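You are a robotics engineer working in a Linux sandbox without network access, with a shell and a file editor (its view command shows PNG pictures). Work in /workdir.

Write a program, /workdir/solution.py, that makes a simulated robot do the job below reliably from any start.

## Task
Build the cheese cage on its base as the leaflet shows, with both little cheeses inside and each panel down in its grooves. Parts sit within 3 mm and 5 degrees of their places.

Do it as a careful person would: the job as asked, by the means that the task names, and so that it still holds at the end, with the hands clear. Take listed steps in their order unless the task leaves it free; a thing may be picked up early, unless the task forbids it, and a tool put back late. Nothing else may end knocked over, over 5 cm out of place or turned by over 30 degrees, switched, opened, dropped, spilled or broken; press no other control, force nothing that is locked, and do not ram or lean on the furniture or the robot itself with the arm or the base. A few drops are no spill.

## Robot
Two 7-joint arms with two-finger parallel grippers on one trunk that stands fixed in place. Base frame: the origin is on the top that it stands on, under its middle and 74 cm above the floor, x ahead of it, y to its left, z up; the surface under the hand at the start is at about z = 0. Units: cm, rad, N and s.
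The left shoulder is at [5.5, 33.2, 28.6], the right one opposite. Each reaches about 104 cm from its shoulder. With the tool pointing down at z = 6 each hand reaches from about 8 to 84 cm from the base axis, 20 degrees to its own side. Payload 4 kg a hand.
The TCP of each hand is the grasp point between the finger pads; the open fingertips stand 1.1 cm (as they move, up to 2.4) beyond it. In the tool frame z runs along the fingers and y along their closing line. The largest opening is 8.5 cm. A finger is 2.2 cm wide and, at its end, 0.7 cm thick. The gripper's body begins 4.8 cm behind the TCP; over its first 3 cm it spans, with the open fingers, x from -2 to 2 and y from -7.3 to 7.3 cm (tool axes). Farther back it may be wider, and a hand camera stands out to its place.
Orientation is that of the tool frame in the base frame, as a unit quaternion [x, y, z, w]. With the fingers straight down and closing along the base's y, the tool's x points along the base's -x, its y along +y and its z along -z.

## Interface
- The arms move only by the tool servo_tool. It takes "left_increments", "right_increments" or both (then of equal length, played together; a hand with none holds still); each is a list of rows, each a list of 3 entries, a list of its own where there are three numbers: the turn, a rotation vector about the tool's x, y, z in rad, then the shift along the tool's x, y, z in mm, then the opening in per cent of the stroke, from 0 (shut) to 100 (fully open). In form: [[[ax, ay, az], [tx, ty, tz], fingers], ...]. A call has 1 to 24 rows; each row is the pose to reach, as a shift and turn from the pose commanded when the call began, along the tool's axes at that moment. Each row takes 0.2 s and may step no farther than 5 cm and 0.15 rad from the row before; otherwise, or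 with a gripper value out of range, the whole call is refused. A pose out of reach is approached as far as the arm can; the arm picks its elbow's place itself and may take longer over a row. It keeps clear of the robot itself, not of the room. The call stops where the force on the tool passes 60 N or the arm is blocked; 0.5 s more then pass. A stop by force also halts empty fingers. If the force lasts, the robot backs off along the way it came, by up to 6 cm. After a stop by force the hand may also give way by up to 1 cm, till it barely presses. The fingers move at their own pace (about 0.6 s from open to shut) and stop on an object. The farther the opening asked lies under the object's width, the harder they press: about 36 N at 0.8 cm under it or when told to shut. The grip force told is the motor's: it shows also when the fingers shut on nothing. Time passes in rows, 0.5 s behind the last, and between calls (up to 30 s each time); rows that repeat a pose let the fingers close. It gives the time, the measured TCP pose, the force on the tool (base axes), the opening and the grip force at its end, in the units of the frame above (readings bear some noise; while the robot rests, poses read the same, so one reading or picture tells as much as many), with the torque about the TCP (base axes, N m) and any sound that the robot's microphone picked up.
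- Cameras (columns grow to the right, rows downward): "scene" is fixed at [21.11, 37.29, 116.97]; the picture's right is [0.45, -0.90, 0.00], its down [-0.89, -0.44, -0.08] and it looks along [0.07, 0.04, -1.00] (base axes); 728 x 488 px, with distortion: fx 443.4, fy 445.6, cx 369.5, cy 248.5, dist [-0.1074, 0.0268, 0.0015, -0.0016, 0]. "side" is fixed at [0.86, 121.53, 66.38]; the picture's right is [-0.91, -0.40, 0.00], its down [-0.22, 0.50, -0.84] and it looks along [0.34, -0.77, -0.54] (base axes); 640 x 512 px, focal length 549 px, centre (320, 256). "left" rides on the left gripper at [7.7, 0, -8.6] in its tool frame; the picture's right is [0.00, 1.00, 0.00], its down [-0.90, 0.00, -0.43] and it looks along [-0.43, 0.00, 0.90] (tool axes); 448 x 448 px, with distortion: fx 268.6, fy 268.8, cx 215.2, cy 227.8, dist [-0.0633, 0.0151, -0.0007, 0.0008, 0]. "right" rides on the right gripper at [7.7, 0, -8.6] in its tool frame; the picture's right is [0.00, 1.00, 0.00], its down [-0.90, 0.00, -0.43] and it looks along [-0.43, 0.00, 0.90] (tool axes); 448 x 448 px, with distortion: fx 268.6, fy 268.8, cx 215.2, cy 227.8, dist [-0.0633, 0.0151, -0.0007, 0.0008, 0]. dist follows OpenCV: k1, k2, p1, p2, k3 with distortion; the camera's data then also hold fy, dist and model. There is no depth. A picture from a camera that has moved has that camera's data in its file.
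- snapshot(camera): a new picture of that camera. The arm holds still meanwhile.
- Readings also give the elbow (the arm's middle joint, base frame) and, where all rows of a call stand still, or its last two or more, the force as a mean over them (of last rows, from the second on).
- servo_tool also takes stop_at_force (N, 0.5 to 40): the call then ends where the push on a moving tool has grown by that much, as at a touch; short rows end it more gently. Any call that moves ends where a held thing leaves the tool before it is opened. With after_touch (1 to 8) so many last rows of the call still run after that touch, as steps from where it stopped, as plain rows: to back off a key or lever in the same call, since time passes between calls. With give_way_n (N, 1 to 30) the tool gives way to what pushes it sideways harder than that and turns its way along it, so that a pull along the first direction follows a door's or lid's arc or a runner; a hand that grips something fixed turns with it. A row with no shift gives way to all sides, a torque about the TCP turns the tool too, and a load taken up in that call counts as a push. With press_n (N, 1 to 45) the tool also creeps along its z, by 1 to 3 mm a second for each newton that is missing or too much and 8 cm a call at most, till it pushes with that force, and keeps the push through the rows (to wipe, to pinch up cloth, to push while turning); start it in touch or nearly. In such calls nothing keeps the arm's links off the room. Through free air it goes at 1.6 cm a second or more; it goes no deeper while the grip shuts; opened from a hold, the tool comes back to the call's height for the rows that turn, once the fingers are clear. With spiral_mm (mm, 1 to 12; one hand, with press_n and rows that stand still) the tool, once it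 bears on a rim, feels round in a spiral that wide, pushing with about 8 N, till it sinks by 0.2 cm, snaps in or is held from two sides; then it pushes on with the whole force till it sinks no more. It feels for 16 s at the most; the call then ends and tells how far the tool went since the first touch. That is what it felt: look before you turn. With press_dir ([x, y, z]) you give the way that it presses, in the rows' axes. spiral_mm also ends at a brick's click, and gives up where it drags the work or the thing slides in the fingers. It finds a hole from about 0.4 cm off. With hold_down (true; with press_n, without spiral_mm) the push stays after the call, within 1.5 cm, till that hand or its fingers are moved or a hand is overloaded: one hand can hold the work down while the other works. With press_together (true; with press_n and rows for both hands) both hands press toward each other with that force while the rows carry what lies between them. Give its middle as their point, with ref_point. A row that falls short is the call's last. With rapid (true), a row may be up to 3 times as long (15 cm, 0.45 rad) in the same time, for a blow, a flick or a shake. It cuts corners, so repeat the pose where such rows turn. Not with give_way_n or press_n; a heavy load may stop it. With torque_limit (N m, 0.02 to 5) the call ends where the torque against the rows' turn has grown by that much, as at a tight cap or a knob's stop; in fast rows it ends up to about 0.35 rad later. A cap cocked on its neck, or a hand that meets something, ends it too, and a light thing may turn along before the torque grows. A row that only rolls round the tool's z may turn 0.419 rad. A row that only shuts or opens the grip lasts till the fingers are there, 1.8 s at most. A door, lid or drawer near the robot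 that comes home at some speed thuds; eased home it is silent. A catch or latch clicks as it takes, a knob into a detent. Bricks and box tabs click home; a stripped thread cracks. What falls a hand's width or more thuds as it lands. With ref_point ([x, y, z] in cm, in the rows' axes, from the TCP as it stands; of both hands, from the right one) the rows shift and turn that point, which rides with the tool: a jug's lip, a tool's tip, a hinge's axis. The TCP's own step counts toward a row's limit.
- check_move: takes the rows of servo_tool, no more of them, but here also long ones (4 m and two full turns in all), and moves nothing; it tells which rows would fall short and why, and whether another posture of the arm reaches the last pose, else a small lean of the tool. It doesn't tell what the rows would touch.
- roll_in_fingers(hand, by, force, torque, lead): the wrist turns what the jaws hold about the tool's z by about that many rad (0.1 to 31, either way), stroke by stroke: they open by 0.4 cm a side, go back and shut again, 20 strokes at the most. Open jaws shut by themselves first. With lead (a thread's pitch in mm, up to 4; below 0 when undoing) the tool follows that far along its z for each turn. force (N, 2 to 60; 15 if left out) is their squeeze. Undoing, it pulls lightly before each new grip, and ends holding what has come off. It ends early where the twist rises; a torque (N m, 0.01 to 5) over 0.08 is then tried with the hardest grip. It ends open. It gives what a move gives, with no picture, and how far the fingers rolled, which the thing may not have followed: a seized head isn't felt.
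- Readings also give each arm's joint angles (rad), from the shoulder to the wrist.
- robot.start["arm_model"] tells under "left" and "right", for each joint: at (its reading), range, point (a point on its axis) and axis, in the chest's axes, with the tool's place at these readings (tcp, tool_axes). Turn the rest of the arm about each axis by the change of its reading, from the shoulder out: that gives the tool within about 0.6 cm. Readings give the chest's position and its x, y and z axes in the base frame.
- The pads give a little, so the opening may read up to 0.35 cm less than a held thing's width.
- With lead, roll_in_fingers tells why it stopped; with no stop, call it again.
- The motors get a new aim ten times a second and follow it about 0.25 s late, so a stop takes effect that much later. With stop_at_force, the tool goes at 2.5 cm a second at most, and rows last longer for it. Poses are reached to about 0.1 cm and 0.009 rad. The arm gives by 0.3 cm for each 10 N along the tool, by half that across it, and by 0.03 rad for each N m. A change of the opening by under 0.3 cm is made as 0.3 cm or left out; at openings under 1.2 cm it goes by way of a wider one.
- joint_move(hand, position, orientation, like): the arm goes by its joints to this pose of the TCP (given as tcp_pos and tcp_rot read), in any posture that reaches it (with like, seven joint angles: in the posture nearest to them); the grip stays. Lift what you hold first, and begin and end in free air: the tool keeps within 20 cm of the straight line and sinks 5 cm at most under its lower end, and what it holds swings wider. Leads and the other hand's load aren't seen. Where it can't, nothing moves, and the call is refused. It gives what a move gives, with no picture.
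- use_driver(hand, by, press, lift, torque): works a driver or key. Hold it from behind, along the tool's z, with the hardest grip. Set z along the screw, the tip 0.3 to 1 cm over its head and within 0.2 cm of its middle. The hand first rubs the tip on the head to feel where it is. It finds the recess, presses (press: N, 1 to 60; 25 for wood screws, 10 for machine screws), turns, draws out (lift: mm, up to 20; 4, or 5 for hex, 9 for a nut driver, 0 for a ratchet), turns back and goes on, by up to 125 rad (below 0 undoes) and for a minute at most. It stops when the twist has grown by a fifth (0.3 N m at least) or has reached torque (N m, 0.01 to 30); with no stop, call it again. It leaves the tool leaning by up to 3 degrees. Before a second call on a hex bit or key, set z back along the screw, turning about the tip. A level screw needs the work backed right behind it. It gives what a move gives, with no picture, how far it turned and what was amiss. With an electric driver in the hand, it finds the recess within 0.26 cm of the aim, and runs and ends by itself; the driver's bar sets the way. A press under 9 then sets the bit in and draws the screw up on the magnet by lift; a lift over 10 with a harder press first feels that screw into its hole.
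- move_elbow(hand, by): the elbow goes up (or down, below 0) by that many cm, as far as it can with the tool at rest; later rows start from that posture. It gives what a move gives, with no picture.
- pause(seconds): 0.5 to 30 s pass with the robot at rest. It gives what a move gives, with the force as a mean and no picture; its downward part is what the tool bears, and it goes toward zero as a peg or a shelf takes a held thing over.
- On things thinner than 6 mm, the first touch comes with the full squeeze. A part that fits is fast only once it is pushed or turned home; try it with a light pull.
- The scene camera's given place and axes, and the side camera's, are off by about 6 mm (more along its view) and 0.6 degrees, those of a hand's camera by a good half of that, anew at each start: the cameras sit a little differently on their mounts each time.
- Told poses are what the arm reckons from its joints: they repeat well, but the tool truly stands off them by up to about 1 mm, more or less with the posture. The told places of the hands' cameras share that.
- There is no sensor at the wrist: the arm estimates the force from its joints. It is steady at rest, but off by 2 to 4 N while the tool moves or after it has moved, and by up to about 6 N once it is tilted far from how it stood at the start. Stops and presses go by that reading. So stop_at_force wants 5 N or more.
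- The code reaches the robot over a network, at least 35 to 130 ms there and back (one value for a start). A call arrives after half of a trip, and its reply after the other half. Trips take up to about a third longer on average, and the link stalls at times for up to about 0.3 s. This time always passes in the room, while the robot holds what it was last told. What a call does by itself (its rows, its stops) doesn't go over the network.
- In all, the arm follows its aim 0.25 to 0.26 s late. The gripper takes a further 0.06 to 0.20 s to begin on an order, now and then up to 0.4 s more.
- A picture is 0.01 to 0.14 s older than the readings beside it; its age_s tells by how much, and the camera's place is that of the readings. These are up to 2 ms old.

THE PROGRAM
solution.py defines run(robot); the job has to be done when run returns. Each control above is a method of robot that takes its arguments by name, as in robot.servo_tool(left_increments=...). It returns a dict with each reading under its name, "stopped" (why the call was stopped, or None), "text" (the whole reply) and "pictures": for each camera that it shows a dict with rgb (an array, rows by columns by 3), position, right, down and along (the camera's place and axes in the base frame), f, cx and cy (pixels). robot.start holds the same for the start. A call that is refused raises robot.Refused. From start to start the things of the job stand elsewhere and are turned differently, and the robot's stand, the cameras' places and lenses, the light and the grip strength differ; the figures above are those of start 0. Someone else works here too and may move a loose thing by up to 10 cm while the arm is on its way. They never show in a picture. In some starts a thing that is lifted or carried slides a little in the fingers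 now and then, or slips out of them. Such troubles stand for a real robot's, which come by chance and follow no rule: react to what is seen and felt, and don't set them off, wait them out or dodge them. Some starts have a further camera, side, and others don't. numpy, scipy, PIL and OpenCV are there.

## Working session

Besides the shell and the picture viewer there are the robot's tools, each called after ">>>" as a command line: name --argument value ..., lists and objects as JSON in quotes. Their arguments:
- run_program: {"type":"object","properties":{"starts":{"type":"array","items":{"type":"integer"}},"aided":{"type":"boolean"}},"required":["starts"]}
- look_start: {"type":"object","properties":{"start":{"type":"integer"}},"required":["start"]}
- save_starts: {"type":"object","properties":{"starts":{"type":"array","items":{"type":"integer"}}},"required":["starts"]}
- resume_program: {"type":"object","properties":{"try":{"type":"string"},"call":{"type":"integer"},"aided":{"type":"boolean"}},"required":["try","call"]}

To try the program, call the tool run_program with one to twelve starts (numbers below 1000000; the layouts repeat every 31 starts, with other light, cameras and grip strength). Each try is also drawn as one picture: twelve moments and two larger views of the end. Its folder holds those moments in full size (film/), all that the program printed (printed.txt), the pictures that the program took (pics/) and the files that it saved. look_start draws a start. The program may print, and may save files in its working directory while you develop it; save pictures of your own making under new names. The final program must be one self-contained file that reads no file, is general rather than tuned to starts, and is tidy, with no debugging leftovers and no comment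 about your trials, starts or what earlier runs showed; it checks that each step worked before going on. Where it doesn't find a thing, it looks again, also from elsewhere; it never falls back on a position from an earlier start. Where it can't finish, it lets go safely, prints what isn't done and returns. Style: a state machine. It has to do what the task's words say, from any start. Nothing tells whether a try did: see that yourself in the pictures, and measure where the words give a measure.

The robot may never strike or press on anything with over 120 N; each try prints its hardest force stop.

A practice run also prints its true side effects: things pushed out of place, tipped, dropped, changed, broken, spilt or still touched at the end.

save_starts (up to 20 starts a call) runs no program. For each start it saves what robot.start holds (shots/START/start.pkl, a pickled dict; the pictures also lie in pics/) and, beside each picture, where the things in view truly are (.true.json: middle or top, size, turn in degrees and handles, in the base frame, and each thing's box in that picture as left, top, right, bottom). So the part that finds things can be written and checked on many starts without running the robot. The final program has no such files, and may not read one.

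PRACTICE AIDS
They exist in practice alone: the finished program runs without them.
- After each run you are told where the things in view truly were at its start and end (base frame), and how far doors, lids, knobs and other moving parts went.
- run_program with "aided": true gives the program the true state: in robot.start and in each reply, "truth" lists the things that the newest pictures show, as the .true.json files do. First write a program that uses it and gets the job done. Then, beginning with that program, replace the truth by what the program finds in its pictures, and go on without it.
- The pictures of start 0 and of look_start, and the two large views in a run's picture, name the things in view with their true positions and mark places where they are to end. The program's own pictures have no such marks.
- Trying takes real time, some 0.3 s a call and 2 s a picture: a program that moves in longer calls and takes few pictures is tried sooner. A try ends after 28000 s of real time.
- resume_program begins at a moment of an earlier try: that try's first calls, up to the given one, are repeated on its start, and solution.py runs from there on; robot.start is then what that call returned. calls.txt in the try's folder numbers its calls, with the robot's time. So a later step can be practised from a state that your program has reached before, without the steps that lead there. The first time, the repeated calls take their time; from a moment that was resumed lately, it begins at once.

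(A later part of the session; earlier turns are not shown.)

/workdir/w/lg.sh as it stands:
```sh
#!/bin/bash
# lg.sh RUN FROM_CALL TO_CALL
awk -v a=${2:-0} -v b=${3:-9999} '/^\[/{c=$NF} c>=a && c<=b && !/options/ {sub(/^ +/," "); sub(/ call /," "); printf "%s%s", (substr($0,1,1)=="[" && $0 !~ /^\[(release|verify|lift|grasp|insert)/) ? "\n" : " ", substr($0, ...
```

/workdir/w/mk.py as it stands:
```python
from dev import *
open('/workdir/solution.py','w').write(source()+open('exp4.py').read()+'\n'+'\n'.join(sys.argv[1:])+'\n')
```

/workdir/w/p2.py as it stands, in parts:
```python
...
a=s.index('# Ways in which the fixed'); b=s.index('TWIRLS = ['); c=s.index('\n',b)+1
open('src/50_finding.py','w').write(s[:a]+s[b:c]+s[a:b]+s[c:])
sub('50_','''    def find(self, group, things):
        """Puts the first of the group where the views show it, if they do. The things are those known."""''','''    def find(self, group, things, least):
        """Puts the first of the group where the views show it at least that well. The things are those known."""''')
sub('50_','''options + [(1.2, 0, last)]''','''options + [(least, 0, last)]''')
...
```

```bash
cd /workdir/w; cat exp4.py; cat src/15_log*; cd ../runs/063_start355/pics; python3 - <<'E'
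import cv2,numpy as np
fs=['518_right','522_right','526_right','567_right','569_right','571_right']
im=[cv2.putText(cv2.imread(f+'.png'),f,(5,20),0,0.6,(0,255,255),2) for f in fs]
cv2.imwrite('/workdir/w/a.png',np.vstack([np.hstack(im[:3]),np.hstack(im[3:])]))
E
```

```text
# ---- dev only: keep all views, compare with the truth in aided runs
import pickle, time, io, os, re, sys, builtins
KEEP, STATES, BIG, OUT = [], {}, [], []
NAMES = {'cheese cage base': BASE, 'grooved post': POST, 'draining block': BLOCK, 'little cheese': CHEESE, 'long gauze panel': LONG_PANEL, 'short gauze panel': SHORT_PANEL, 'cage roof': ROOF, 'post holder': POST_HOLDER, 'panel holder': PANEL_HOLDER}
CONST = {**{('shape', n): s for n, s in NAMES.items()}, **{('kind', k.name): k for k in KINDS}}
class Pick(pickle.Pickler):
    def persistent_id(self, o):
        if isinstance(o, type) and o.__name__ in globals() and globals()[o.__name__] is o and o.__module__ == Job.__module__: return ('class', o.__name__)
        if isinstance(o, Spy): return ('robot', 0)
        if isinstance(o, (Shape, Kind)):
            for k, v in CONST.items():
                if v is o: return k
        if isinstance(o, np.ndarray) and o.nbytes > 100000:
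            if not any(b is o for b in BIG): BIG.append(o)
            return ('big', [b is o for b in BIG].index(True))
def unpick(data, big, spy):
    class U(pickle.Unpickler):
        def persistent_load(self, k): return globals()[k[1]] if k[0] == 'class' else spy if k[0] == 'robot' else big[k[1]] if k[0] == 'big' else CONST[tuple(k)]
    return U(io.BytesIO(data)).load()
class Spy:
    def __init__(self, robot):
        self.r = robot; self.start = robot.start; self.Refused = robot.Refused; self.job = None; self.n = 0; self.said = set(); self.state = ''; self.carries = 0
    def drop(self, k, share):
        share, tilt = share if isinstance(share, tuple) else (share, 0)
        h = self.job.hand; q = h.angles + share * (np.array(k['like']) - h.angles); g = h.chain.forward(q)[2]
        a = 2.4 * self.n; g[:3, :3] = screw(np.r_[0, 0, 0, tilt * math.cos(a), tilt * math.sin(a), 0])[:3, :3] @ g[:3, :3]
        self.r.joint_move(hand=h.side, position=listed(g[:3, 3]), orientation=listed(Rotation.from_matrix(g[:3, :3]).as_quat()), like=listed(q))
        for f in (min(100, 100 * (h.width + .6) / 8.5), 0): r = self.r.servo_tool(**{h.side + '_increments': [[[0, 0, 0], [0, 0, 0], f]] * 4})
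        self.n += 3; r['stopped'] = 'the held thing left the tool (injected)'
        return r
    def fumble(self, k, rows):
        h = self.job.hand; key = h.side + '_increments'; self.r.servo_tool(**{key: k[key][:rows]})
        for f in (min(100, 100 * (h.width + .4) / 8.5), 0): r = self.r.servo_tool(**{key: [[[0, 0, 0], [0, 0, 0], f]] * 4})
        self.n += 3; r['stopped'] = 'the held thing left the tool (injected)'
        return r
    def __getattr__(self, name):
        def call(**k):
            self.n += 1; self.k = self.__dict__.get('k', 0) + 1 if self.state == 'lift' else 0
            if name == 'servo_tool' and self.k == 2 and isinstance(DROP.get(self.carries), int): self.n -= 1; r = self.fumble(k, DROP.pop(self.carries))
            elif name == 'joint_move' and self.state == 'carry' and self.carries in DROP: self.n -= 1; r = self.drop(k, DROP.pop(self.carries))
            else:
                try: r = getattr(self.r, name)(**k)
                except self.Refused as e:
                    self.n -= 1; print('  refused', name, str(e)[:60]); raise
            if r.get('stopped') and 'as much as was asked' not in r['stopped']: print('   !! call', self.n, name, r['stopped'][:70])
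            for line in r['text'].split('\n'):
                if 'sound' in line.lower() or 'thud' in line.lower(): print('   !! call', self.n, line[:150])
            if name == 'snapshot':
                job = self.job
                KEEP.append(dict(n=self.n, state=self.state, cam=k['camera'], pic=r['pictures'][k['camera']], truth=r.get('truth'), poses=[h.pose for h in job.room.hands], angles=[h.angles for h in job.room.hands],
                                 width=[h.width for h in job.room.hands], mounts=[(h.mount.local, h.mount.table_hue) for h in job.room.hands], things=[(t.name, [n for n in NAMES if NAMES[n] is t.shape][0], t.pose, t.carrier in job.room.hands) for t in job.things]))
                for t in r.get('truth') or []:
                    mine = [o for o in job.things if o.shape is NAMES.get(t['name'])]
                    if mine:
                        o = min(mine, key=lambda o: length(o.middle - t['centre'])); e = np.array(t['centre']) - o.middle
                        key = (t['name'], tuple(t['centre']))
                        if (length(e) > 1.5 or (o.carrier in job.room.hands and length(e) > 0.4)) and key not in self.said:
                            self.said.add(key); print('   ?? call', self.n, t['name'], t['centre'], t['yaw'], t['tilt'], 'err', e, 'HELD' if o.carrier in job.room.hands else '')
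            return r
        return call
_log = log
_read = Hand.read
def read(self, reply):
    _read(self, reply); self.force = np.array(reply[self.side + '_contact_force'])
Hand.read = read
def log(*a):
    if a[0].startswith('['):
        a = a + ('call %d' % SPY.n,); SPY.state = a[0][1:-1]; SPY.carries += SPY.state == 'lift'
        if not SPY.job.views and 'survey' not in vars(SPY.job):
            f = io.BytesIO(); Pick(f).dump(SPY.job); STATES.setdefault(SPY.n, (SPY.state, f.getvalue()))
    _log(*a)
def run(robot):
    global SPY, DROP
    SPY = spy = Spy(robot); t = time.process_time(); start = int(re.findall(r'start(\d+)', os.getcwd())[-1]) if 'start' in os.getcwd() else -1
    DROP = dict(globals().get('DROPS', {}).get(start, {}))
    if 'RESUME' in globals():
        d = pickle.load(open('/workdir/runs/%s/out.pkl' % RESUME[0], 'rb')); name, data = d['states'][RESUME[1]]
        job = unpick(data, d['big'], spy); spy.n = RESUME[1]; spy.start = d['start']; KEEP.extend(s for s in d['shots'][:15]); del d
        for k, v in vars(Job(spy)).items(): vars(job).setdefault(k, v)
        def survey():
            del job.survey; return getattr(job, name)
        job.survey = survey
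    else: job = Job(spy)
    spy.job = job
    try:
        if 'HOOK' in globals(): exec(HOOK)
        job.run()
    except Exception:
        import traceback; OUT.append('CRASH ' + ' / '.join(l.strip() for l in traceback.format_exc().split('\n')[-5:] if '^' not in l)); OUT.append('  ' + traceback.format_exc())
    finally:
        pickle.dump(dict(start=dict(spy.start), shots=KEEP, states=STATES, big=BIG), open('out.pkl', 'wb'))
        text = '\n'.join(OUT); open('log.txt', 'w').write(text)
        _print('placed', len(job.filled), 'misses', sum(l.startswith('[back_off]') for l in OUT), 'cpu %.0f' % (time.process_time() - t), '|', ' | '.join(l.strip()[:100] for l in OUT if not l.startswith(('[', '  ')) or l.startswith('   ') and not (l.startswith('   ??') and 'HELD' in l))[:500])
_print = builtins.print
def print(*a): OUT.append(' '.join(str(x) for x in a))


def log(*args):
    print(*[("%.2f" % a if isinstance(a, (float, np.floating)) else "(%.2f %d)" % a if isinstance(a, tuple) else a) for a in args])


def yaw_of(pose):
    return math.atan2(pose[1, 0], pose[0, 0])


def where(thing):
    return "%s %.0f t%.0f" % (thing.middle.round(2), math.degrees(yaw_of(thing.pose)), math.degrees(tilt_of(thing.pose)))


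np.set_printoptions(precision=2, suppress=True, linewidth=170)
```

View /workdir/w/a.png

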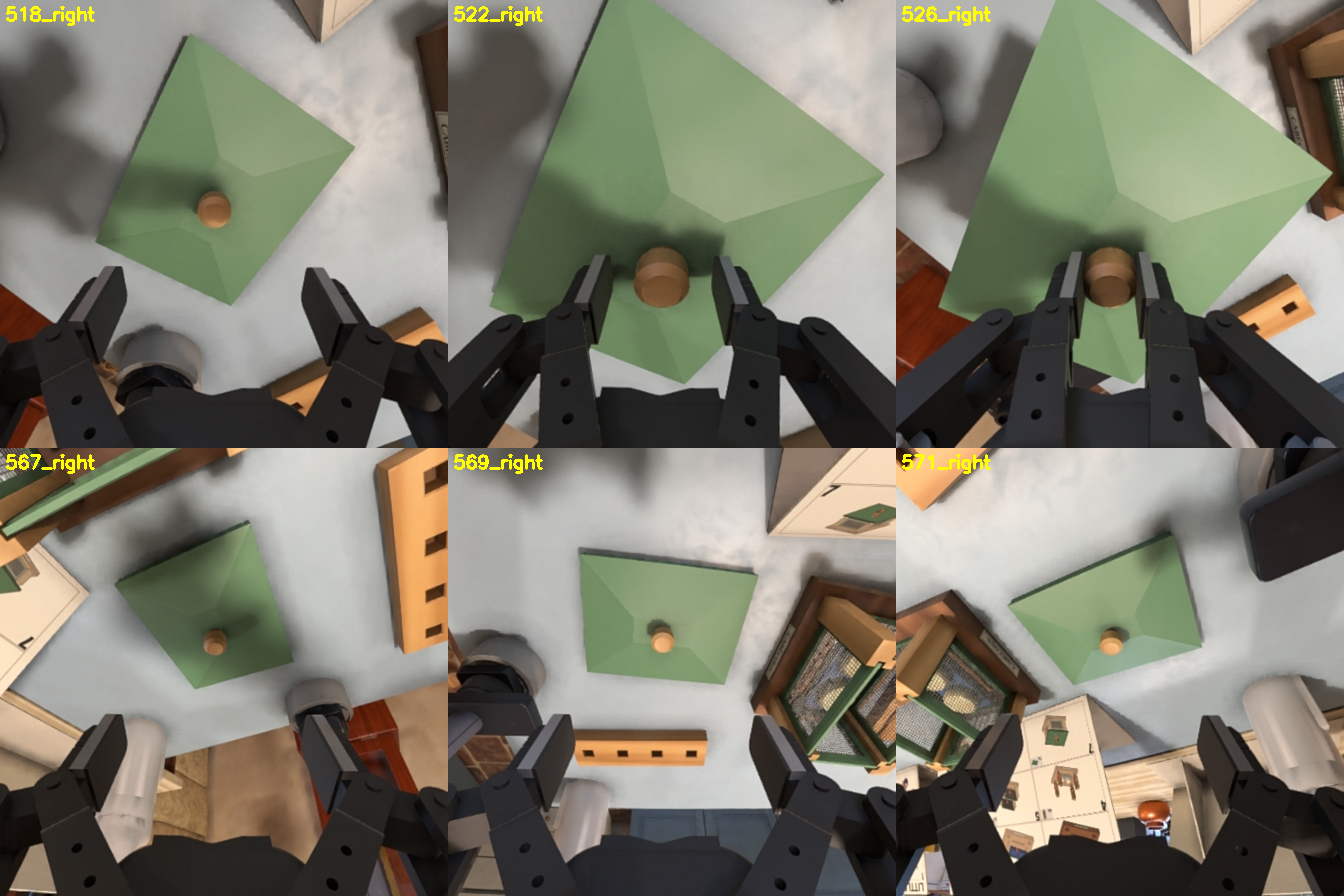

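```bash
cd /workdir/w; diff -r src src_v8 && echo same; python3 mk.py; cat src/50_finding*
```

```text
same

# ----------------------------------------------------------------------------- finding things

CELL = 0.5
FIELD = np.stack(np.meshgrid(np.arange(-25, 120, CELL), np.arange(-90, 120, CELL), indexing="ij"), -1)
ON_TABLE = (0.4, 0.4, 0, 0, 0, 0.05)
TALLEST = 28.0
# Ways in which a held part may have moved, each with the handicap that it has against staying put.
SLIPS = [(0.0, np.eye(4)[None]), (0.1, shift(0, 0, 1.3) @ spread_out(z=(1.7, 0.1), turn_y=(0.3, 0.015))),
         (0.22, shift(0, 0, 0.8) @ spread_out(x=(0.9, 0.15), z=(1.6, 0.2), turn_y=(0.45, 0.025)))]
TWIRLS = [(0.05, shift(0, 0, 0.6) @ spread_out(z=(0.9, 0.3), turn_y=(0.12, 0.04), turn_z=(0.8, 0.02)))]
# Ways in which the fixed camera may sit askew: coarsely, then finely.
SCENE_TURNS = [spread_out(turn_x=(0.048, 0.006), turn_y=(0.048, 0.006)),
               spread_out(turn_x=(0.006, 0.002), turn_y=(0.006, 0.002), turn_z=(0.024, 0.006))]


def field_at(height):
    return np.dstack([FIELD, np.full(FIELD.shape[:2], height)])


def group_of(thing, things):
    """The thing with all that it carries."""
    return [thing] + [other for other in things if other.carrier is thing]


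def clearance(points, things, most=5.0):
    """Each point's distance from the table and the things, as far as that is less than the most."""
    gaps = np.minimum(points[..., 2], most)
    for thing in things:
        near = length(points - thing.middle) < thing.shape.radius + most
        if near.any():
            gaps[near] = np.minimum(gaps[near], thing.distance(points[near]))
    return gaps


def locate(view, thing, things, reach, swing):
    """Refits a thing that stands on the table, with all that it carries. Returns their agreement."""
    group = group_of(thing, things)
    step = 2.5 * length(thing.middle - view.eye) / view.lens["f"]
    turns = {} if thing.shape is CHEESE else {"turn_z": (swing, step / thing.shape.radius)}
    search(view, group, things, spread_out(x=(reach, step), y=(reach, step), **turns))
    return agreement(fit([(thing, ON_TABLE)], [(view, member) for member in group], things))


def follow_up(view, thing, things, reach, swing):
    """Like locate, but where the thing suits the picture poorly, it is also sought farther off."""
    near, pose = locate(view, thing, things, reach, swing), thing.local
    if near[0] < 0.8 and thing.shape is not CHEESE:
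        search(view, group_of(thing, things), things, spread_out(x=(11, 0.4), y=(11, 0.4)))
        far = locate(view, thing, things, 0.8, 0.15)
        log("  far", near, far)
        if far[0] > max(near[0] + 0.15, 0.6) and far[1] > 0.3 * near[1]:
            return far
    thing.local = pose
    return near


def fit_best(views, thing, things, poses, spreads, favour=0.0):
    """Fits the thing from each of the poses, and keeps the one whose edges suit the views best.

    favour: by how many edge points another pose has to beat the first. Returns the agreement.
    """
    options = []
    for thing.local in poses:
        share, count = agreement(fit([(thing, spreads)], [(view, thing) for view in views], things))
        options.append(((share - 0.55) * count + favour * (not options), (share, count), thing.local))
    log("  best", *[option[1] for option in sorted(options, key=lambda o: -o[0])[:6]])
    _, result, thing.local = max(options, key=lambda option: option[0])
    return result


def find_seat(views):
    """Corrects the seat of a hand's camera by where its views show the open jaws. Returns the agreement."""
    mount, jaws = views[0].mount, Thing("jaws", open_jaws_shape(), np.eye(4))
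    blend = View({**views[0].lens, "rgb": np.mean([view.lens["rgb"] for view in views], axis=0)}, np.eye(4), mount)
    jaws.pivot = mount.local
    search(blend, [jaws], [], spread_out(x=(0.7, 0.07), y=(0.7, 0.07), z=(1.25, 0.25)))
    share, _ = agreement(fit([(jaws, (0.4, 0.4, 0.6, 0.006, 0.006, 0.006))], [(blend, jaws)], [], (5, 3, 2, 2)))
    if share > 0.6:
        mount.local = inverse(jaws.local) @ mount.local
    return share


def find_scene_seat(overviews, chart):
    """Turns the fixed camera's seat until it shows the least bare table where the hands saw things standing."""
    mount, points = overviews[0].mount, field_at(1)
    watched = sum(pick(view.clear, view.project(points)) for view in chart.views) > 1.5
    depths = CELL * distance_transform_edt(chart.table & watched & (chart.stood_on > 0.6))
    rims = points[(depths > 0) & (depths < 2.5)][::2]
    bare = np.max([view.like("table") * view.clear for view in overviews], axis=0)
    bare = np.where(np.any([view.clear for view in overviews], axis=0), bare, 0.15)
    for turns in SCENE_TURNS if len(rims) else ():
        seats, faults = mount.local @ turns, 280 * Rotation.from_matrix(turns[:, :3, :3]).magnitude()
        for k, mount.local in enumerate(seats):
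            faults[k] += pick(bare, overviews[0].project(rims)).sum()
        mount.local = seats[faults.argmin()]
    for view in overviews:
        del view.clear


def lie_of_cheese(views, cheese, things):
    """Fits a cheese that may lie flat, on something or leaning on it. Returns its agreement."""
    start, sights = cheese.local, []
    for view in views:
        cheese.local = start
        locate(view, cheese, things, 2.0, 0)
        sights.append(unit(cheese.middle - view.eye))
    across = np.eye(3) - np.einsum("ki,kj->kij", sights, sights)
    pull = 0.01 * np.eye(3)
    middle = np.linalg.solve(across.sum(0) + pull, np.einsum("kij,kj->i", across, [view.eye for view in views])
                             + pull @ cheese.middle)
    cheese.pivot, options = shift(CHEESE.middle), []
    for tilt, towards in [(0, 0)] + [(0.3, angle) for angle in ALL_ROUND[::4]]:
        cheese.local = shift(middle) @ turn(Z, towards) @ turn(X, tilt) @ shift(-CHEESE.middle)
        traces = fit([(cheese, (0.3, 0.3, 0.3, 0.1, 0.1, 0))], [(view, cheese) for view in views], things, (6, 4, 3, 2))
        options.append((agreement(traces)[0] - 0.1 * tilt_of(cheese.local), cheese.local))
    share, cheese.local = max(options, key=lambda option: option[0])
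    cheese.pivot = np.eye(4)
    return share


@functools.lru_cache
def as_held(shape, axis):
    """The shape to fit between pads that close along the axis.

    A cheese is squeezed a little. Of other parts, the edges that run from pad to pad count several times over.
    """
    if shape is CHEESE:
        return cheese_shape(1.011 * np.eye(3) - 0.06 * np.outer(axis, axis))
    repeats = np.where(np.abs(shape.tangents @ axis) > 0.7, 6 if shape.colour == "green" else 2, 1)
    points, tangents = np.repeat(shape.points, repeats, 0), 0.05 * np.repeat(shape.tangents, repeats, 0)
    return Shape(shape.colour, shape.solids, zip(points - tangents, points + tangents))


def measure_held(view, part, things):
    """Refits a part in the fingers, where it may have slid down or turned about its pivot (the roof: its knob).

    It is taken to have stayed as it was, unless the picture suits another pose clearly better.
    """
    shape, start, options = part.shape, part.local, []
    play = [(part, (0.03, 0.01, 0.1, 0.002, 0.02, 0.03 if shape is ROOF else 0.002))]
    part.shape = as_held(shape, tuple(part.pivot[:3, 1].round(2)))
    for handicap, motions in SLIPS + TWIRLS * (shape is ROOF):
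        part.local = start
        search(view, [part], things, motions)
        share, _ = agreement(fit(play, [(view, part)], things, (4, 3, 2)))
        options.append((share + suitability(view, [part], things, np.eye(4)[None])[0] - handicap, part.local))
        if share > 0.9:
            break
    log("  options", *[o[0] for o in options])
    _, part.local = max(options, key=lambda option: option[0])
    part.shape = shape


def best_views(views, thing, things, count):
    """The views that show the thing best."""
    points = move(thing.pose, thing.shape.points[::3])
    others = [other for other in things if other not in group_of(thing, things)]
    merits = [view.shows(points, others).mean() ** 2 * view.lens["f"] / length(view.eye - thing.middle)
              * unit(view.eye - thing.middle)[2] for view in views]
    return [views[k] for k in np.argsort(merits)[::-1][:count] if merits[k] > 0.4 * max(merits)]


def footprint(shape):
    return Solid(*(np.c_[shape.corners[:, :2], np.full(len(shape.corners), z)] for z in (-50, 50)))


def covered(things, margin):
    """The cells of the field that lie under the things, or that near to them."""
    cells = np.zeros(FIELD.shape[:2], np.uint8)
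    for thing in things:
        corners = (move(thing.pose, thing.shape.corners)[:, :2] - FIELD[0, 0]) / CELL
        cv2.fillConvexPoly(cells, cv2.convexHull(corners[:, ::-1].round().astype(np.int32)), 1)
    return distance_transform_edt(1 - cells) * CELL <= margin


class Chart:
    """The table from above, as the hands' views and the fixed camera's overviews show it together."""

    def __init__(self, views, overviews):
        self.near_views, self.views = views, views + overviews
        self.votes = sum(pick(view.bare, view.project(field_at(0))) for view in self.views)
        self.stood_on = 1 - np.max([pick(view.like("table") * view.clear, view.project(field_at(1)))
                                    for view in self.views], axis=0)
        self.table = self.table_top()

    def colour(self, colour, height):
        """How much the views show the colour at that height, for each cell of the field."""
        points = field_at(height)
        total, weights = 0.0, 0.01
        for view in self.views:
            pixels = view.project(points)
            weight = pick(view.clear * (1 - 0.7 * view.clipped), pixels) * unit(view.eye - points)[..., 2] ** 4
            total, weights = total + weight * pick(view.like(colour), pixels), weights + weight
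        return (total / weights).astype(np.float32)

    def table_top(self):
        """The cells within the table's outline."""
        bare = np.uint8((self.colour("table", 0) > 0.6) & (self.votes > 1.5))
        bare = cv2.morphologyEx(bare, cv2.MORPH_OPEN, np.ones((5, 5)))
        outlines = cv2.findContours(bare, cv2.RETR_EXTERNAL, cv2.CHAIN_APPROX_SIMPLE)[0]
        large = [points for points in outlines if cv2.contourArea(points) * CELL ** 2 > 150]
        if not large:
            return bare >= 0
        corners = cv2.boxPoints(cv2.minAreaRect(np.vstack(large)))
        return cv2.fillConvexPoly(0 * bare, corners.round().astype(np.int32), 1) > 0

    def candidates(self, shape, free, count=3):
        """The likeliest poses for the shape among the free cells, with their scores."""
        picture = 0.7 * self.colour(shape.colour, 1.5) + 0.3 * self.stood_on
        if shape is PANEL_HOLDER:
            picture = 0.3 * self.colour(shape.colour, 1.5) + 0.7 * self.stood_on
        picture, plan = picture * free, footprint(shape)
        steps = np.arange(-14, 14.1, CELL)
        spots = np.stack(np.meshgrid(steps, steps, [0.0], indexing="ij"), -1)[:, :, 0]
        yaws = np.arange(1 if shape is CHEESE else 36) * math.pi / 36
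        scores = []
        for yaw in yaws:
            distance = plan.distance(move(turn(Z, -yaw), spots))
            inside, ring = distance < -0.2, (distance > 0.3) & (distance < 2)
            scores.append(cv2.filter2D(picture, -1, inside / inside.sum() - ring / ring.sum()))
        scores, yaws = np.max(scores, axis=0), yaws[np.argmax(scores, axis=0)]
        if shape is PANEL_HOLDER:
            scores += np.minimum(8 * cv2.blur(self.colour("green", 7) * free, (24, 24)), 0.4) - 0.4
        for _ in range(count):
            cell = np.unravel_index(scores.argmax(), scores.shape)
            yield scores[cell], standing(*FIELD[cell], yaws[cell])
            scores[length(FIELD - FIELD[cell]) < max(4, 0.7 * shape.radius)] = -1

    def match(self, thing, pose, things):
        """How well the thing's edges suit the views near that pose; it is left where the best view has it."""
        shares, thing.local = [0.0], pose
        for view in best_views(self.near_views, thing, things, 3)[::-1]:
            thing.local = pose
            shares.append(locate(view, thing, things, 1.4, 0.08)[0])
        return sum(shares) / max(len(shares) - 1, 1)

    def find(self, group, things):
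        """Puts the first of the group where the views show it, if they do. The things are those known."""
        thing, options, last = group[0], [], group[0].local
        if thing.shape not in FINDING_ORDER[:6]:
            return False
        turns = QUARTERS if thing.shape is PANEL_HOLDER else HALVES if group[1:] else [0]
        for score, pose in self.candidates(thing.shape, self.table & ~covered(things, 0.3)):
            if score > max([0.25] + [option[1] - 0.25 for option in options]):
                options += [(score + self.match(thing, pose @ turn(Z, angle), things + group), score, thing.local)
                            for angle in turns]
        total, _, thing.local = max(options + [(1.2, 0, last)], key=lambda option: option[0])
        log("  find", thing.name, " ".join("%.2f+%.2f" % (b, a - b) for a, b, _ in options), total > 1.2 and where(thing))
        return total > 1.2

    def heights(self, cells):
        """How high something may stand on each of the cells, as far as bare table shows past it."""
        unknown = np.uint8((self.votes < 0.5) & cells)
        unknown = cv2.morphologyEx(unknown, cv2.MORPH_OPEN, np.ones((3, 3)))
        solid = cv2.morphologyEx(unknown, cv2.MORPH_CLOSE, np.ones((7, 7))) > 0
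        heights = np.zeros(solid.shape)
        for height in np.arange(2, TALLEST + 1, 2):
            heights[solid] = height
            points = field_at(height)[solid]
            solid[solid] = np.all([pick(view.bare, view.project(points)) < 0.5 for view in self.views], axis=0)
        tall = cv2.dilate(heights * (heights > 22), cv2.getStructuringElement(cv2.MORPH_ELLIPSE, (21, 21)))
        return np.maximum(heights, tall * (heights > 0))


class Clues:
    """Where the views show a fallen part's colour and edges although nothing else accounts for them.

    earlier: views from before the fall; what is unchanged since then can't be the part.
    Poses that are called centred are those of the part's middle.
    """

    def __init__(self, views, part, things, earlier=()):
        self.views, self.part, self.things = views, part, [thing for thing in things if thing is not part]
        self.random = np.random.default_rng(int(1000 * length(part.middle)))
        shape = part.shape
        some = np.linspace(0, len(shape.points) - 1, 70).astype(int)
        self.points, self.tangents = shape.points[some] - shape.middle, shape.tangents[some]
        core = np.maximum(shape.size / 2 - 0.45, 0)
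        self.probes = np.clip(self.points, -core, core)
        self.sights, body = unit(self.random.normal(size=(400, 3))), Thing("body", shape, shift(-shape.middle))
        self.exposed = np.array([body.hit(25 * sight, self.points, -0.02) > 0.9995 for sight in self.sights])
        self.depths = [view.depths(self.things) for view in views]
        self.tints = [self.tint(view, earlier) for view in views]
        self.lines = [None if earlier else self.strange_edges(view) for view in views]

    def tint(self, view, earlier):
        """How much each pixel's colour speaks for the part."""
        colour = self.part.shape.colour
        alike = view.depths([thing for thing in self.things if thing.shape.colour == colour], 0.3) < FAR
        before = view.match(earlier)
        novelty = np.where(alike, 0.35, 1) if before is None else view.change_since(before) * np.where(alike, 0.6, 1)
        return np.float32(view.clear * (view.like(colour) * novelty - 0.35))

    def strange_edges(self, view):
        """A map for each direction, of the edges in the view that are not those of the known things."""
        directions, known = view.edge_directions(), np.zeros((DIRECTIONS, *view.size[::-1]), np.uint8)
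        for thing in self.things:
            trace = Trace(view, thing, self.things, spacing=1)
            known[(direction_of(trace.across), *trace.pixels().round().astype(int).T[::-1])] = 1
        known = maximum_filter(known, (3, 7, 7), mode="wrap")
        lines = np.array([directions == k for k in range(DIRECTIONS)]) & (known == 0)
        return maximum_filter(lines, (3, 1, 1), mode="wrap").reshape(-1, view.size[0])

    def judge(self, blur):
        """A function that tells how well the part suits the views, and rests on something, in centred poses."""
        maps = []
        for view, tint, lines in zip(self.views, self.tints, self.lines):
            sigma = blur * view.lens["f"] / length(view.eye - self.part.middle)
            if lines is not None:
                lines = np.minimum(2.5 * sigma * cv2.GaussianBlur(np.float32(lines), (0, 0), sigma), 1) - 0.3
            maps.append((cv2.GaussianBlur(tint, (0, 0), sigma), lines))

        def merit(centred):
            probes, points = move(centred, self.probes), move(centred, self.points)
            gaps = clearance(probes, self.things)
            total = -3 * np.maximum(-gaps, 0).mean(-1) - 0.15 * np.maximum(gaps.min(-1) - 0.7, 0)
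            for view, depths, (tint, lines) in zip(self.views, self.depths, maps):
                sights = np.einsum("...i,...ij", unit(view.eye - centred[..., :3, 3]), centred[..., :3, :3])
                pixels = view.project(probes)
                shown = pick(depths, pixels) > length(probes - view.eye) - 0.7
                breadth = np.sqrt(np.abs(sights) @ unit(1 / self.part.shape.size))
                total += breadth * (shown * pick(tint, pixels)).mean(-1)
                if lines is not None:
                    pixels = view.project(points).clip(0, view.size - 1)
                    along = view.project(move(centred, self.points + 0.2 * self.tangents)) - pixels
                    shown &= self.exposed[(sights @ self.sights.T).argmax(-1)] & (pick(view.clear, pixels) > 0.5)
                    pixels[..., 1] += view.size[1] * direction_of(along[..., ::-1] * (1, -1))
                    total += 2 * (shown * pick(lines, pixels)).mean(-1)
            return total

        return merit

    def guesses(self, reach, count, allowed):
        """Centred poses, half of them resting ones, that touch spots with the part's colour."""
        spots = self.random.uniform((-reach, -reach, 0.3), (reach, reach, 14), (20 * count, 3))
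        spots += self.part.middle * (1, 1, 0)
        spots = spots[allowed(spots)]
        votes = sum(pick(cv2.GaussianBlur(tint, (0, 0), 2), view.project(spots))
                    * (pick(depths, view.project(spots)) > length(spots - view.eye))
                    for view, tint, depths in zip(self.views, self.tints, self.depths))
        spots = spots[np.argsort(votes)[-count // (20 if reach > 10 else 2):]]
        tilts = Rotation.from_rotvec(self.random.normal(size=(count, 3)) * self.random.choice([0, 0.4], (count, 1)))
        poses = shift(self.random.choice(spots, count)) @ turn(Z, self.random.uniform(0, 2 * math.pi, count))
        poses[:, :3, :3] = poses[:, :3, :3] @ tilts.as_matrix()
        return poses @ self.random.choice(SQUARE_TURNS, count) @ shift(-self.random.choice(self.probes, count))

    def refine(self, centred, spread, blur):
        """Varies each pose by about that much, keeping what suits better. Gives them sorted, with merits."""
        merit, size = self.judge(blur), (len(centred), 16, 6)
        levers = np.sqrt(self.part.shape.radius ** 2 - self.part.shape.size ** 2 / 4)
        for _ in range(8):
            steps = spread * self.random.normal(size=size) * self.random.random(size)
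            steps[:, 0] = 0
            varied = centred[:, None] @ shift(steps[..., :3])
            twists = Rotation.from_rotvec((steps[..., 3:] / levers).reshape(-1, 3))
            varied[..., :3, :3] = varied[..., :3, :3] @ twists.as_matrix().reshape(-1, 16, 3, 3)
            merits = merit(varied)
            centred = varied[np.arange(len(centred)), merits.argmax(1)]
        order = np.argsort(-merits.max(1))
        return centred[order], merits.max(1)[order]

    def hunt(self, reach, allowed=lambda points: points[:, 2] < TALLEST):
        """The likeliest centred poses within that reach of where the part was last known, and their merits."""
        centred, merit = self.guesses(reach, 20000, allowed), self.judge(0.7)
        merits = np.concatenate([merit(some) for some in np.array_split(centred, 10)])
        centred, _ = self.refine(centred[np.argsort(-merits)[:120]], 1.6, 0.6)
        return self.refine(centred[np.argsort(~allowed(centred[:, :3, 3]), kind="stable")[:60]], 0.9, 0.35)


def lie_of_part(views, part, things, likely):
    """Fits a part that may lie anyhow, though rather in one of the likely poses. Tells whether it was found."""
    shape, last = part.shape, part.local
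    part.pivot = shift(shape.middle)
    alike = SQUARE_TURNS[np.abs(np.abs(SQUARE_TURNS[:, :3, :3]) @ shape.size - shape.size).max(1) < 0.6]

    def option(centred, bonus):
        poses = (np.array(centred)[:, None] @ alike @ inverse(part.pivot)).reshape(-1, 4, 4)
        share, count = fit_best(views, part, things, poses, (0.3, 0.3, 0.3, 0.08, 0.08, 0.08), favour=3)
        local, part.local = part.local, last
        return (share + bonus) * (count > 30), local

    options = [option(likely @ part.pivot, 0.12)] if likely else []
    if not options or options[0][0] < 0.97:
        clues = Clues(views, part, things)
        centred, _ = clues.hunt(7)
        centred, _ = clues.refine((centred[:8, None] @ alike).reshape(-1, 4, 4), 0.6, 0.2)
        options.append(option(clues.refine(centred[:24], 0.3, 0.12)[0][:3], 0))
    log("  near hunt", *[option[0] for option in options])
    merit, part.local = max(options + [(0.66, last)], key=lambda option: option[0])
    part.pivot = inverse(part.local) @ shift(part.middle)
    return merit > 0.66


class Relief:
    """Heights over the field, as an obstacle."""

    def __init__(self, heights):
        heights, levels = np.float32(heights[::2, ::2]), range(int(TALLEST) + 12)
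        self.depths = np.empty(heights.shape + (len(levels),), np.float32)
        asides = [cv2.distanceTransform(np.uint8(heights <= z), cv2.DIST_L2, 5).clip(0, 99) for z in levels]
        for z in levels:
            outside = np.min([np.hypot(asides[below], z - below) for below in range(z + 1)], axis=0)
            inside = cv2.distanceTransform(np.uint8(heights > z), cv2.DIST_L2, 5)
            self.depths[..., z] = outside - np.minimum(inside, np.maximum(heights - z, 0))

    def gaps(self, balls):
        cells = np.moveaxis(balls[..., :3] - (*FIELD[0, 0], 0), -1, 0)
        return map_coordinates(self.depths, cells, order=1, mode="nearest") - balls[..., 3]


FINDING_ORDER = [ROOF, BLOCK, BASE, POST_HOLDER, PANEL_HOLDER, CHEESE, POST, LONG_PANEL, SHORT_PANEL]


def kit():
    """The things to be found, in groups whose first carries the rest."""
    posts, panels = Thing("post holder", POST_HOLDER), Thing("panel holder", PANEL_HOLDER)
    slots = zip((-6.6, -2.2, 2.2, 6.6), (LONG_PANEL, LONG_PANEL, SHORT_PANEL, SHORT_PANEL))
    return [[Thing("roof", ROOF)], [Thing("draining block", BLOCK)], [Thing("base", BASE)],
            [posts] + [Thing("post", POST, shift(x, 0, 2.4), posts) for x in (-9, -3, 3, 9)],
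            [panels] + [Thing("panel", shape, shift(0, y, 0.65), panels) for y, shape in slots],
            [Thing("cheese", CHEESE)], [Thing("cheese", CHEESE)]]
```

>>> run_program --starts '[355]' --aided true

```text
start 355: the program ran to its end; ended at 754 s after 430 calls; force stops 0; side effects: none; picture: runs/064_start355/film.png
truly, at the start (base frame, cm): cheese cage base middle [45.3, 2.0, 1.6], turned -100.0 degrees; grooved post middle [9.0, -16.8, 6.6], turned 1.0 degrees; grooved post middle [15.0, -16.7, 6.6], turned 1.0 degrees; grooved post middle [21.0, -16.7, 6.6], turned 1.0 degrees; grooved post middle [27.0, -16.6, 6.6], turned 1.0 degrees; draining block middle [20.9, -5.3, 0.9], turned -20.0 degrees; little cheese middle [82.4, -23.9, 1.1], turned -97.0 degrees; little cheese middle [66.0, 10.6, 1.1], turned 95.0 degrees; long gauze panel middle [71.8, -5.7, 5.6], turned 89.0 degrees; long gauze panel middle [67.4, -5.6, 5.6], turned 89.0 degrees; short gauze panel middle [63.0, -5.5, 5.6], turned 89.0 degrees; short gauze panel middle [58.6, -5.4, 5.6], turned 89.0 degrees; cage roof middle [19.3, 13.2, 2.7], turned 20.0 degrees; panel holder middle [65.2, -5.5, 1.1], turned 89.0 degrees; leaflet middle [53.9, 27.0, 13.3], turned 0.0 degrees; post holder middle [18.0, -16.7, 1.2], turned 1.0 degrees
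truly, at the end (base frame, cm): cheese cage base middle [45.3, 2.0, 1.6], turned -100.0 degrees; grooved post middle [52.0, 8.4, 6.8], turned 170.0 degrees; grooved post middle [49.4, -6.3, 6.8], turned 80.0 degrees; grooved post middle [41.1, 10.3, 6.8], turned -100.0 degrees; grooved post middle [38.7, -4.4, 6.8], turned -9.0 degrees; draining block middle [45.3, 2.0, 3.5], turned 80.0 degrees; little cheese middle [45.7, 4.8, 4.9], turned -26.0 degrees; little cheese middle [44.8, -0.8, 4.9], turned 87.0 degrees; long gauze panel middle [39.9, 2.9, 7.6], turned 80.0 degrees; long gauze panel middle [50.7, 1.0, 7.6], turned 80.0 degrees; short gauze panel middle [44.0, -5.3, 7.6], turned 170.0 degrees; short gauze panel middle [46.5, 9.4, 7.6], turned 170.0 degrees; cage roof middle [45.3, 2.0, 14.2], turned -100.0 degrees; leaflet middle [15.0, 58.1, 13.3], turned 180.0 degrees
placed 12 misses 0 cpu 75 | ?? call 67 little cheese [60.0, 11.0, 1.1] 95.0 0 err [-5.99  0.45  0.05] | The cheese cage is built.
```

```bash
cd /workdir/w; ./lg.sh 064_start355 400 | cut -c1-600; cat mkh.sh; cat hk_pre.py; cat src/60_hand*
```

```text
 [grasp] roof 403  sight (0.93 221)  at [19.3  13.17  2.65] 20 t0 off 0.04  shut 2.56 [ 0.4 -1.1  1. ] None [lift] roof 412  lifted 2.56 [-0.8 -1.6 -2.3] None  held 2.56 [ 0.03 -0.01 -0.   -0.  ] slid 0.07
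[carry] roof 415
[align] roof 419  held 2.56 [ 0.03  0.    0.   -0.  ] slid 0.03  base (0.00 0) [ 0.  0. -0.]
[engage] roof 421 [insert] roof 422  down [ 0.04  0.01 -0.07] [-0.7 -1.1  1.3] True 2.56 [release] roof 423
[gauge] roof 426  viewpoint 0.07  gauged (0.93 200)  best (0.94 199)  seated roof (0.94 199) 0.03
[choose] roof 428
[finish] roof 428
[report] roof 430 The cheese cage is built.
#!/bin/bash
# mkh.sh HOOKFILE RUN CALL [extra lines]
f=$1; r=$2; n=$3; shift 3
python3 mk.py "RESUME=('$r',$n)" "HOOK='globals().update(job=job,robot=robot,spy=spy); exec(open(\"/workdir/w/$f\").read(),globals())'" "$@"
for h in job.room.hands: h.read(robot.start); h.aim=h.pose; h.opening=h.width
panel=[t for t in job.things if t.shape is SHORT_PANEL and t not in job.filled.values()][0]
def tell(tag,cam=None):
    h=job.hand; r=spy.snapshot(camera=cam or h.side)
    t=[(t['centre'],t['yaw'],t['tilt']) for t in r.get('truth') or [] if t['name']=='short gauze panel' and t['centre'][1]>-3]
    _print(tag,'w %.2f'%h.width,'F',h.force,t,h.stopped or '')

# ----------------------------------------------------------------------------- moving


class Trouble(Exception):
    """A step did not go as planned."""


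def listed(vector):
    return [float(value) for value in vector]


class Hand:
    """One arm with its gripper and camera."""

    def __init__(self, robot, side, room):
        self.robot, self.side, self.room = robot, side, room
        self.chain = Chain(robot.start["arm_model"][side], robot.start["chest position"])
        self.read(robot.start)
        self.aim, self.opening, self.barred = self.pose, self.width, []
        self.lens = robot.start["pictures"][side]
        self.mount = Mount(inverse(self.pose) @ told_pose(self.lens))

    @property
    def load(self):
        return next((thing for thing in self.room.things if thing.carrier is self), None)

    def read(self, reply):
        self.pose = shift(reply[f"{self.side}_tcp_pos"])
        self.pose[:3, :3] = Rotation.from_quat(reply[f"{self.side}_tcp_rot"]).as_matrix()
        self.angles = np.array(reply[f"{self.side}_joint angles"])
        self.width = float(np.clip(reply[f"{self.side}_width"], 0, OPEN))
        self.stopped = reply["stopped"]

    def gripper(self, pose):
        return Thing("gripper", hand_shape(round(self.width, 1)), pose)

    def look(self):
        picture = self.robot.snapshot(camera=self.side)["pictures"][self.side]
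        robot = np.vstack([self.room.robot_balls(self), self.chain.column])
        return View(picture, self.pose, self.mount, [self.gripper(self.pose), Balls(robot)])

    def balls(self):
        """Balls that cover the arm and the gripper as they stand."""
        *links, tool = self.chain.balls(self.angles)
        return np.vstack(links + [carry_balls(tool, hand_balls(self.width))])

    def follow(self, poses, **options):
        """Moves the tool through the poses, one row each. Tells whether it got to the end."""
        fingers = 100 * self.opening / OPEN
        for first in range(0, len(poses), 24):
            batch = poses[first:first + 24]
            steps = [unscrew(inverse(self.aim) @ pose) for pose in batch]
            rows = [[listed(step[3:]), listed(10 * step[:3]), fingers] for step in steps]
            self.read(self.robot.servo_tool(**{f"{self.side}_increments": rows}, **options))
            off = unscrew(inverse(self.pose) @ batch[-1])
            if self.stopped or length(off[:3]) > 0.8 or length(off[3:]) > 0.06:
                self.aim = self.pose
                return False
            self.aim = batch[-1]
        return True

    def line(self, goal, step=3.0):
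        """Poses along the straight way to the goal."""
        motion = unscrew(inverse(self.aim) @ goal)
        count = max(1, math.ceil(length(motion[:3]) / step), math.ceil(length(motion[3:]) / 0.1))
        return [self.aim @ screw(motion * (k + 1) / count) for k in range(count)]

    def slide(self, goal, step=3.0, **options):
        return self.follow(self.line(goal, step), **options)

    def set_fingers(self, opening):
        self.opening = opening
        self.follow([self.aim, self.aim])

    def swing(self, angles, halvings=3):
        """Goes to a posture by the joints, in shorter legs if the robot refuses. Tells whether it got there."""
        goal = self.chain.forward(angles)[2]
        try:
            self.read(self.robot.joint_move(
                hand=self.side, position=listed(goal[:3, 3]),
                orientation=listed(Rotation.from_matrix(goal[:3, :3]).as_quat()), like=listed(angles)))
        except self.robot.Refused:
            return halvings > 0 and all(self.swing(leg, halvings - 1) for leg in ((self.angles + angles) / 2, angles))
        self.aim = self.pose if self.stopped else goal
        if self.stopped:
            raise Trouble(f"the {self.side} arm {self.stopped}")
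        return True

    def travel(self, angles):
        """Goes to a posture along a way that is clear. A posture that it can't get to is noted as barred."""
        postures, _ = self.room.route(self, angles)
        if not (postures and all(self.swing(posture) for posture in postures)):
            self.barred.append(angles)
            raise Trouble(f"the {self.side} arm has no clear way")


class Room:
    """All that is known to stand about, and the planning of moves that keep clear of it."""

    def __init__(self, robot):
        self.robot, self.things, self.scene_mount = robot, [], Mount(told_pose(robot.start["pictures"]["scene"]))
        self.hands = [Hand(robot, side, self) for side in ("left", "right")]
        self.clutter = Relief(np.zeros(FIELD.shape[:2]))
        self.unseen = Relief(np.full(FIELD.shape[:2], TALLEST))

    def overview(self):
        picture = self.robot.snapshot(camera="scene")["pictures"]["scene"]
        robot = np.vstack([MAST] + [np.vstack([hand.chain.column, hand.balls()]) for hand in self.hands])
        return View(picture, np.eye(4), self.scene_mount, [Balls(robot)])

    def note_clutter(self, chart):
        """Takes from the chart what stands on the table besides the known things, and where the table ends."""
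        known = covered(self.things, 2.5) | (np.min([length(FIELD - foot[:2]) for foot in self.feet()], axis=0) < 9)
        self.clutter = Relief(chart.heights(chart.table & ~known))
        self.unseen = Relief(TALLEST * ~(chart.table | known))

    def space(self, points, ignore=()):
        """Each point's distance from all that stands about and the table's edge; and its room for a hand."""
        balls = np.insert(points, 3, 0, axis=-1)
        feet = np.min([length(points - foot) for foot in self.feet()], axis=0)
        gaps = np.min([self.clutter.gaps(balls), self.unseen.gaps(balls), feet - FOOT_RADIUS]
                      + [thing.distance(points) for thing in self.things if thing not in ignore], axis=0)
        return gaps, np.minimum(gaps, feet - 14)

    def free_spots(self, near, count=3):
        """Spots on the table with room round them, not far from that point."""
        spots = field_at(1)[::4, ::4].reshape(-1, 3)
        _, room = self.space(spots)
        merits = room.clip(0, 13) - 0.06 * length(spots - near)
        for _ in range(count):
            best = merits.argmax()
            if room[best] > 7:
                yield spots[best] * (1, 1, 0)
            merits[length(spots - spots[best]) < 18] = -np.inf

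    def ways_out(self, part):
        """Shifts along the table that take a part against nothing, and the room that each of them gains."""
        shifts = move(turn(Z, ALL_ROUND), np.outer((3, 6, 10), X)).reshape(-1, 1, 3)
        swept = move(part.pose, part.shape.points[::3]) + np.linspace(0, 1, 8)[:, None, None, None] * shifts
        gaps, room = (values.min(-1) for values in self.space(swept, [part]))
        gains = room[-1].clip(max=8) - room[0] - 0.1 * length(shifts[:, 0])
        free = (gaps > gaps[0].clip(max=0.5) - 0.3).all(0)
        return shifts[free, 0], gains[free]

    def feet(self):
        return [np.zeros(3)] + [hand.chain.shoulder * (1, 1, 0) for hand in self.hands]

    def gaps(self, balls, ignore=()):
        """Each ball's distance from the table and from the things that no hand holds."""
        gaps = np.minimum(balls[..., 2] - balls[..., 3], 5.0)
        for thing in self.things:
            if thing.carrier in self.hands or thing in ignore:
                continue
            near = length(balls[..., :3] - thing.middle) - balls[..., 3] < thing.shape.radius + 3
            near &= balls[..., 2] - balls[..., 3] < move(thing.pose, thing.shape.corners)[:, 2].max() + 3
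            if near.any():
                gaps[near] = np.minimum(gaps[near], thing.distance(balls[near][:, :3]) - balls[near][:, 3])
        return gaps

    def robot_balls(self, hand, aside=False):
        """The mast and the other arm; only its column if that arm may be moved aside."""
        other = self.other(hand)
        return np.vstack([MAST, other.chain.column] + ([] if aside else [other.balls()]))

    def other(self, hand):
        return self.hands[hand is self.hands[0]]

    def arm_gaps(self, hand, angles, tool_balls, aside=False):
        """The least gaps that postures leave: to the robot (and, for the links, to the things),
        to the clutter, and to what lies beyond the table."""
        upper, fore, wrist, tool = hand.chain.balls(angles)
        tool_balls = carry_balls(tool, tool_balls)
        links = np.concatenate([upper, fore, wrist], -2)
        far_end, all_balls = np.concatenate([wrist, tool_balls], -2), np.concatenate([links, tool_balls], -2)
        known = np.min([self.gaps(links).min(-1), ball_gap(far_end, hand.chain.column), ball_gap(tool_balls, upper),
                        ball_gap(all_balls, self.robot_balls(hand, aside))], axis=0)
        return np.stack([known, self.clutter.gaps(all_balls).min(-1), self.unseen.gaps(all_balls).min(-1)], -1)

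    def crowding(self, poses, balls, ignore=()):
        """The cost of the tool's nearness to things, for each of the poses; inf where it would touch."""
        placed = carry_balls(poses, balls)
        feet = np.min([length(placed[..., :2] - foot[:2]) for foot in self.feet()], axis=0)
        gaps = np.minimum(self.gaps(placed, ignore), feet - balls[:, 3] - FOOT_RADIUS)
        cost = (np.maximum(np.minimum(0.6 + 0.6 * balls[:, 3], 2.5) - gaps, 0) ** 2).sum(-1)
        return np.where((gaps > 0.25 * balls[:, 3] - 0.12).all(-1), 0.3 * cost, np.inf)

    def postures(self, hand, runs, width=OPEN, aside=False):
        """The best postures for runs of poses that are gone through in one go, and their costs."""
        angles = np.swapaxes(hand.chain.solve(runs), 1, 2)
        cost = hand.chain.strain(angles).max(-1)
        cost[np.abs(np.diff(angles, axis=2)).max((2, 3), initial=0) > 1.2] = np.inf
        for barred in hand.barred:
            cost += 8 * (np.abs(angles - barred)[..., :4].max(-1).min(-1) < 0.35)
        balls = hand_balls(width)
        balls = balls[balls[:, 3] > 1]
        order = np.argsort(cost, axis=1)
        rows = np.arange(len(runs))
        best, best_cost = order[:, 0].copy(), np.full(len(runs), np.inf)
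        for twist in order.T:
            todo = rows[cost[rows, twist] < best_cost]
            for part in np.array_split(todo, 1 + len(todo) // 200) if len(todo) else ():
                gaps = self.arm_gaps(hand, angles[part, twist[part]], balls, aside).min(1)
                nearness = np.maximum((3.5, 2.5, 0) - gaps, 0) ** (2, 2, 1) @ (0.4, 0.25, 0.08)
                total = np.where(gaps[:, 0] > 1, cost[part, twist[part]] + nearness, np.inf)
                better = total < best_cost[part]
                best[part[better]], best_cost[part[better]] = twist[part[better]], total[better]
        return angles[rows, best], best_cost

    def tool_balls(self, hand):
        balls, load = hand_balls(hand.width), hand.load
        return balls if load is None else np.vstack([balls, carry_balls(load.local, load_balls(load.shape))])

    def route(self, hand, goal):
        """Postures between which the joints can move straight, raised only as far as is needed, and their cost."""
        start, balls = hand.angles, self.tool_balls(hand)

        def gaps(angles):
            least = self.arm_gaps(hand, angles, balls)
            least[:, 0] = np.minimum(least[:, 0], self.gaps(carry_balls(hand.chain.forward(angles)[2], balls)).min(-1))
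            return least

        def raised(share, lift):
            angles = start + share * (goal - start)
            return angles + lift * (tucked(angles[0], angles[6]) - angles)

        def between(a, b):
            return np.linspace(a, b, 3 + int(np.abs(b - a).max() / 0.06))

        ends = gaps(np.array([start, goal]))
        ways = [[]] + [[raised(share, lift) for share in shares] for lift in (0.12, 0.25, 0.4, 0.6, 0.8, 1)
                       for shares in ((0.5,), (0.2,), (0.8,), (0,), (1,), (0.15, 0.85), (0, 1))]
        best, best_cost = [], np.inf
        for way in ways:
            stops = [start] + way + [goal]
            path = np.vstack([between(a, b) for a, b in zip(stops, stops[1:])])
            from_ends = np.abs(path[:, None] - [start, goal]).max(-1)
            wanted, left = np.minimum(2.2, (ends - 0.3 + 3 * from_ends[..., None]).min(1)), gaps(path)
            cost = np.maximum(wanted - left, 0).max(0) @ (2, 1, 0.3)
            if (left[:, 0] >= np.minimum(wanted[:, 0], 0.7)).all() and cost < best_cost - 0.1:
                best, best_cost = stops, cost
                if cost < 0.1:
                    break
        return [leg for a, b in zip(best, best[1:]) for leg in self.legs(hand, a, b)], best_cost

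    def legs(self, hand, start, goal):
        """Halves a joint move until the tool stays near the straight line and hardly sinks."""
        places = hand.chain.forward(np.linspace(start, goal, 11))[2][:, :3, 3]
        stray = length(places - np.linspace(places[0], places[-1], 11)).max()
        if stray < 12 and places[:, 2].min() > min(places[0, 2], places[-1, 2]) - 3:
            return [goal]
        middle = (start + goal) / 2
        return self.legs(hand, start, middle) + self.legs(hand, middle, goal)

    def viewpoint(self, hand, subjects, poses, costs=0.0):
        """The posture, for one of the poses, that shows the subjects well and is easy to get to; or None."""
        angles, cost = self.postures(hand, poses[:, None], hand.width)
        angles, eyes = angles[:, 0], (poses @ hand.mount.local)[:, :3, 3]
        cost = cost + costs + self.crowding(poses, self.tool_balls(hand) + (0, 0, 0, 1.2))
        cost += 0.25 * np.abs(angles - hand.angles).max(-1)
        cost += 1.2 * np.maximum(-self.clutter.gaps(rod_balls(eyes, subjects[-1].middle, 3, 16)[:, :13]).min(-1), 0)
        points = np.vstack([move(thing.pose, thing.shape.points) for thing in subjects])
        points = points[points[:, 2] > 0.2]
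        points = points[::1 + len(points) // 150]
        resting = [thing for thing in self.things if thing.carrier not in self.hands]
        best, best_cost = None, np.inf
        for k in np.argsort(cost)[:80]:
            if cost[k] >= best_cost:
                break
            blockers = [hand.gripper(poses[k]), Balls(self.robot_balls(hand))]
            if hand.load:
                blockers.append(Thing("load", hand.load.shape, poses[k] @ hand.load.local))
            sight = Sight(hand.lens, poses[k], hand.mount, blockers)
            in_front = np.all([thing.hit(sight.eye, points, -0.02) > 0.9995 for thing in subjects], axis=0)
            total = cost[k] + 8 * (1 - sight.shows(points[in_front], resting, border=12).mean())
            if total < best_cost:
                total += self.route(hand, angles[k])[1]
            if total < best_cost:
                best, best_cost = angles[k], total
        log("  viewpoint", best_cost)
        return best


def tucked(azimuth, roll):
    """The posture with the upper arm upright and the tool held high, pointing down."""
    return np.array([azimuth, 0, 0, 1.45, 0, math.pi - 1.45, roll])


def facing(hand, target, yaws, pitches, distances):
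    """Tool poses from which the hand's camera looks at the target, for all of the choices given."""
    yaw, pitch, distance = (grid.ravel() for grid in np.meshgrid(yaws, pitches, distances))
    camera = hand.mount.local
    aimed = camera[:3, 3] + np.outer(distance, unit(camera[:3, 2] - 0.16 * camera[:3, 1]))
    return shift(target) @ turn(Z, yaw) @ POINT_DOWN @ turn(Y, pitch) @ shift(-aimed)
```

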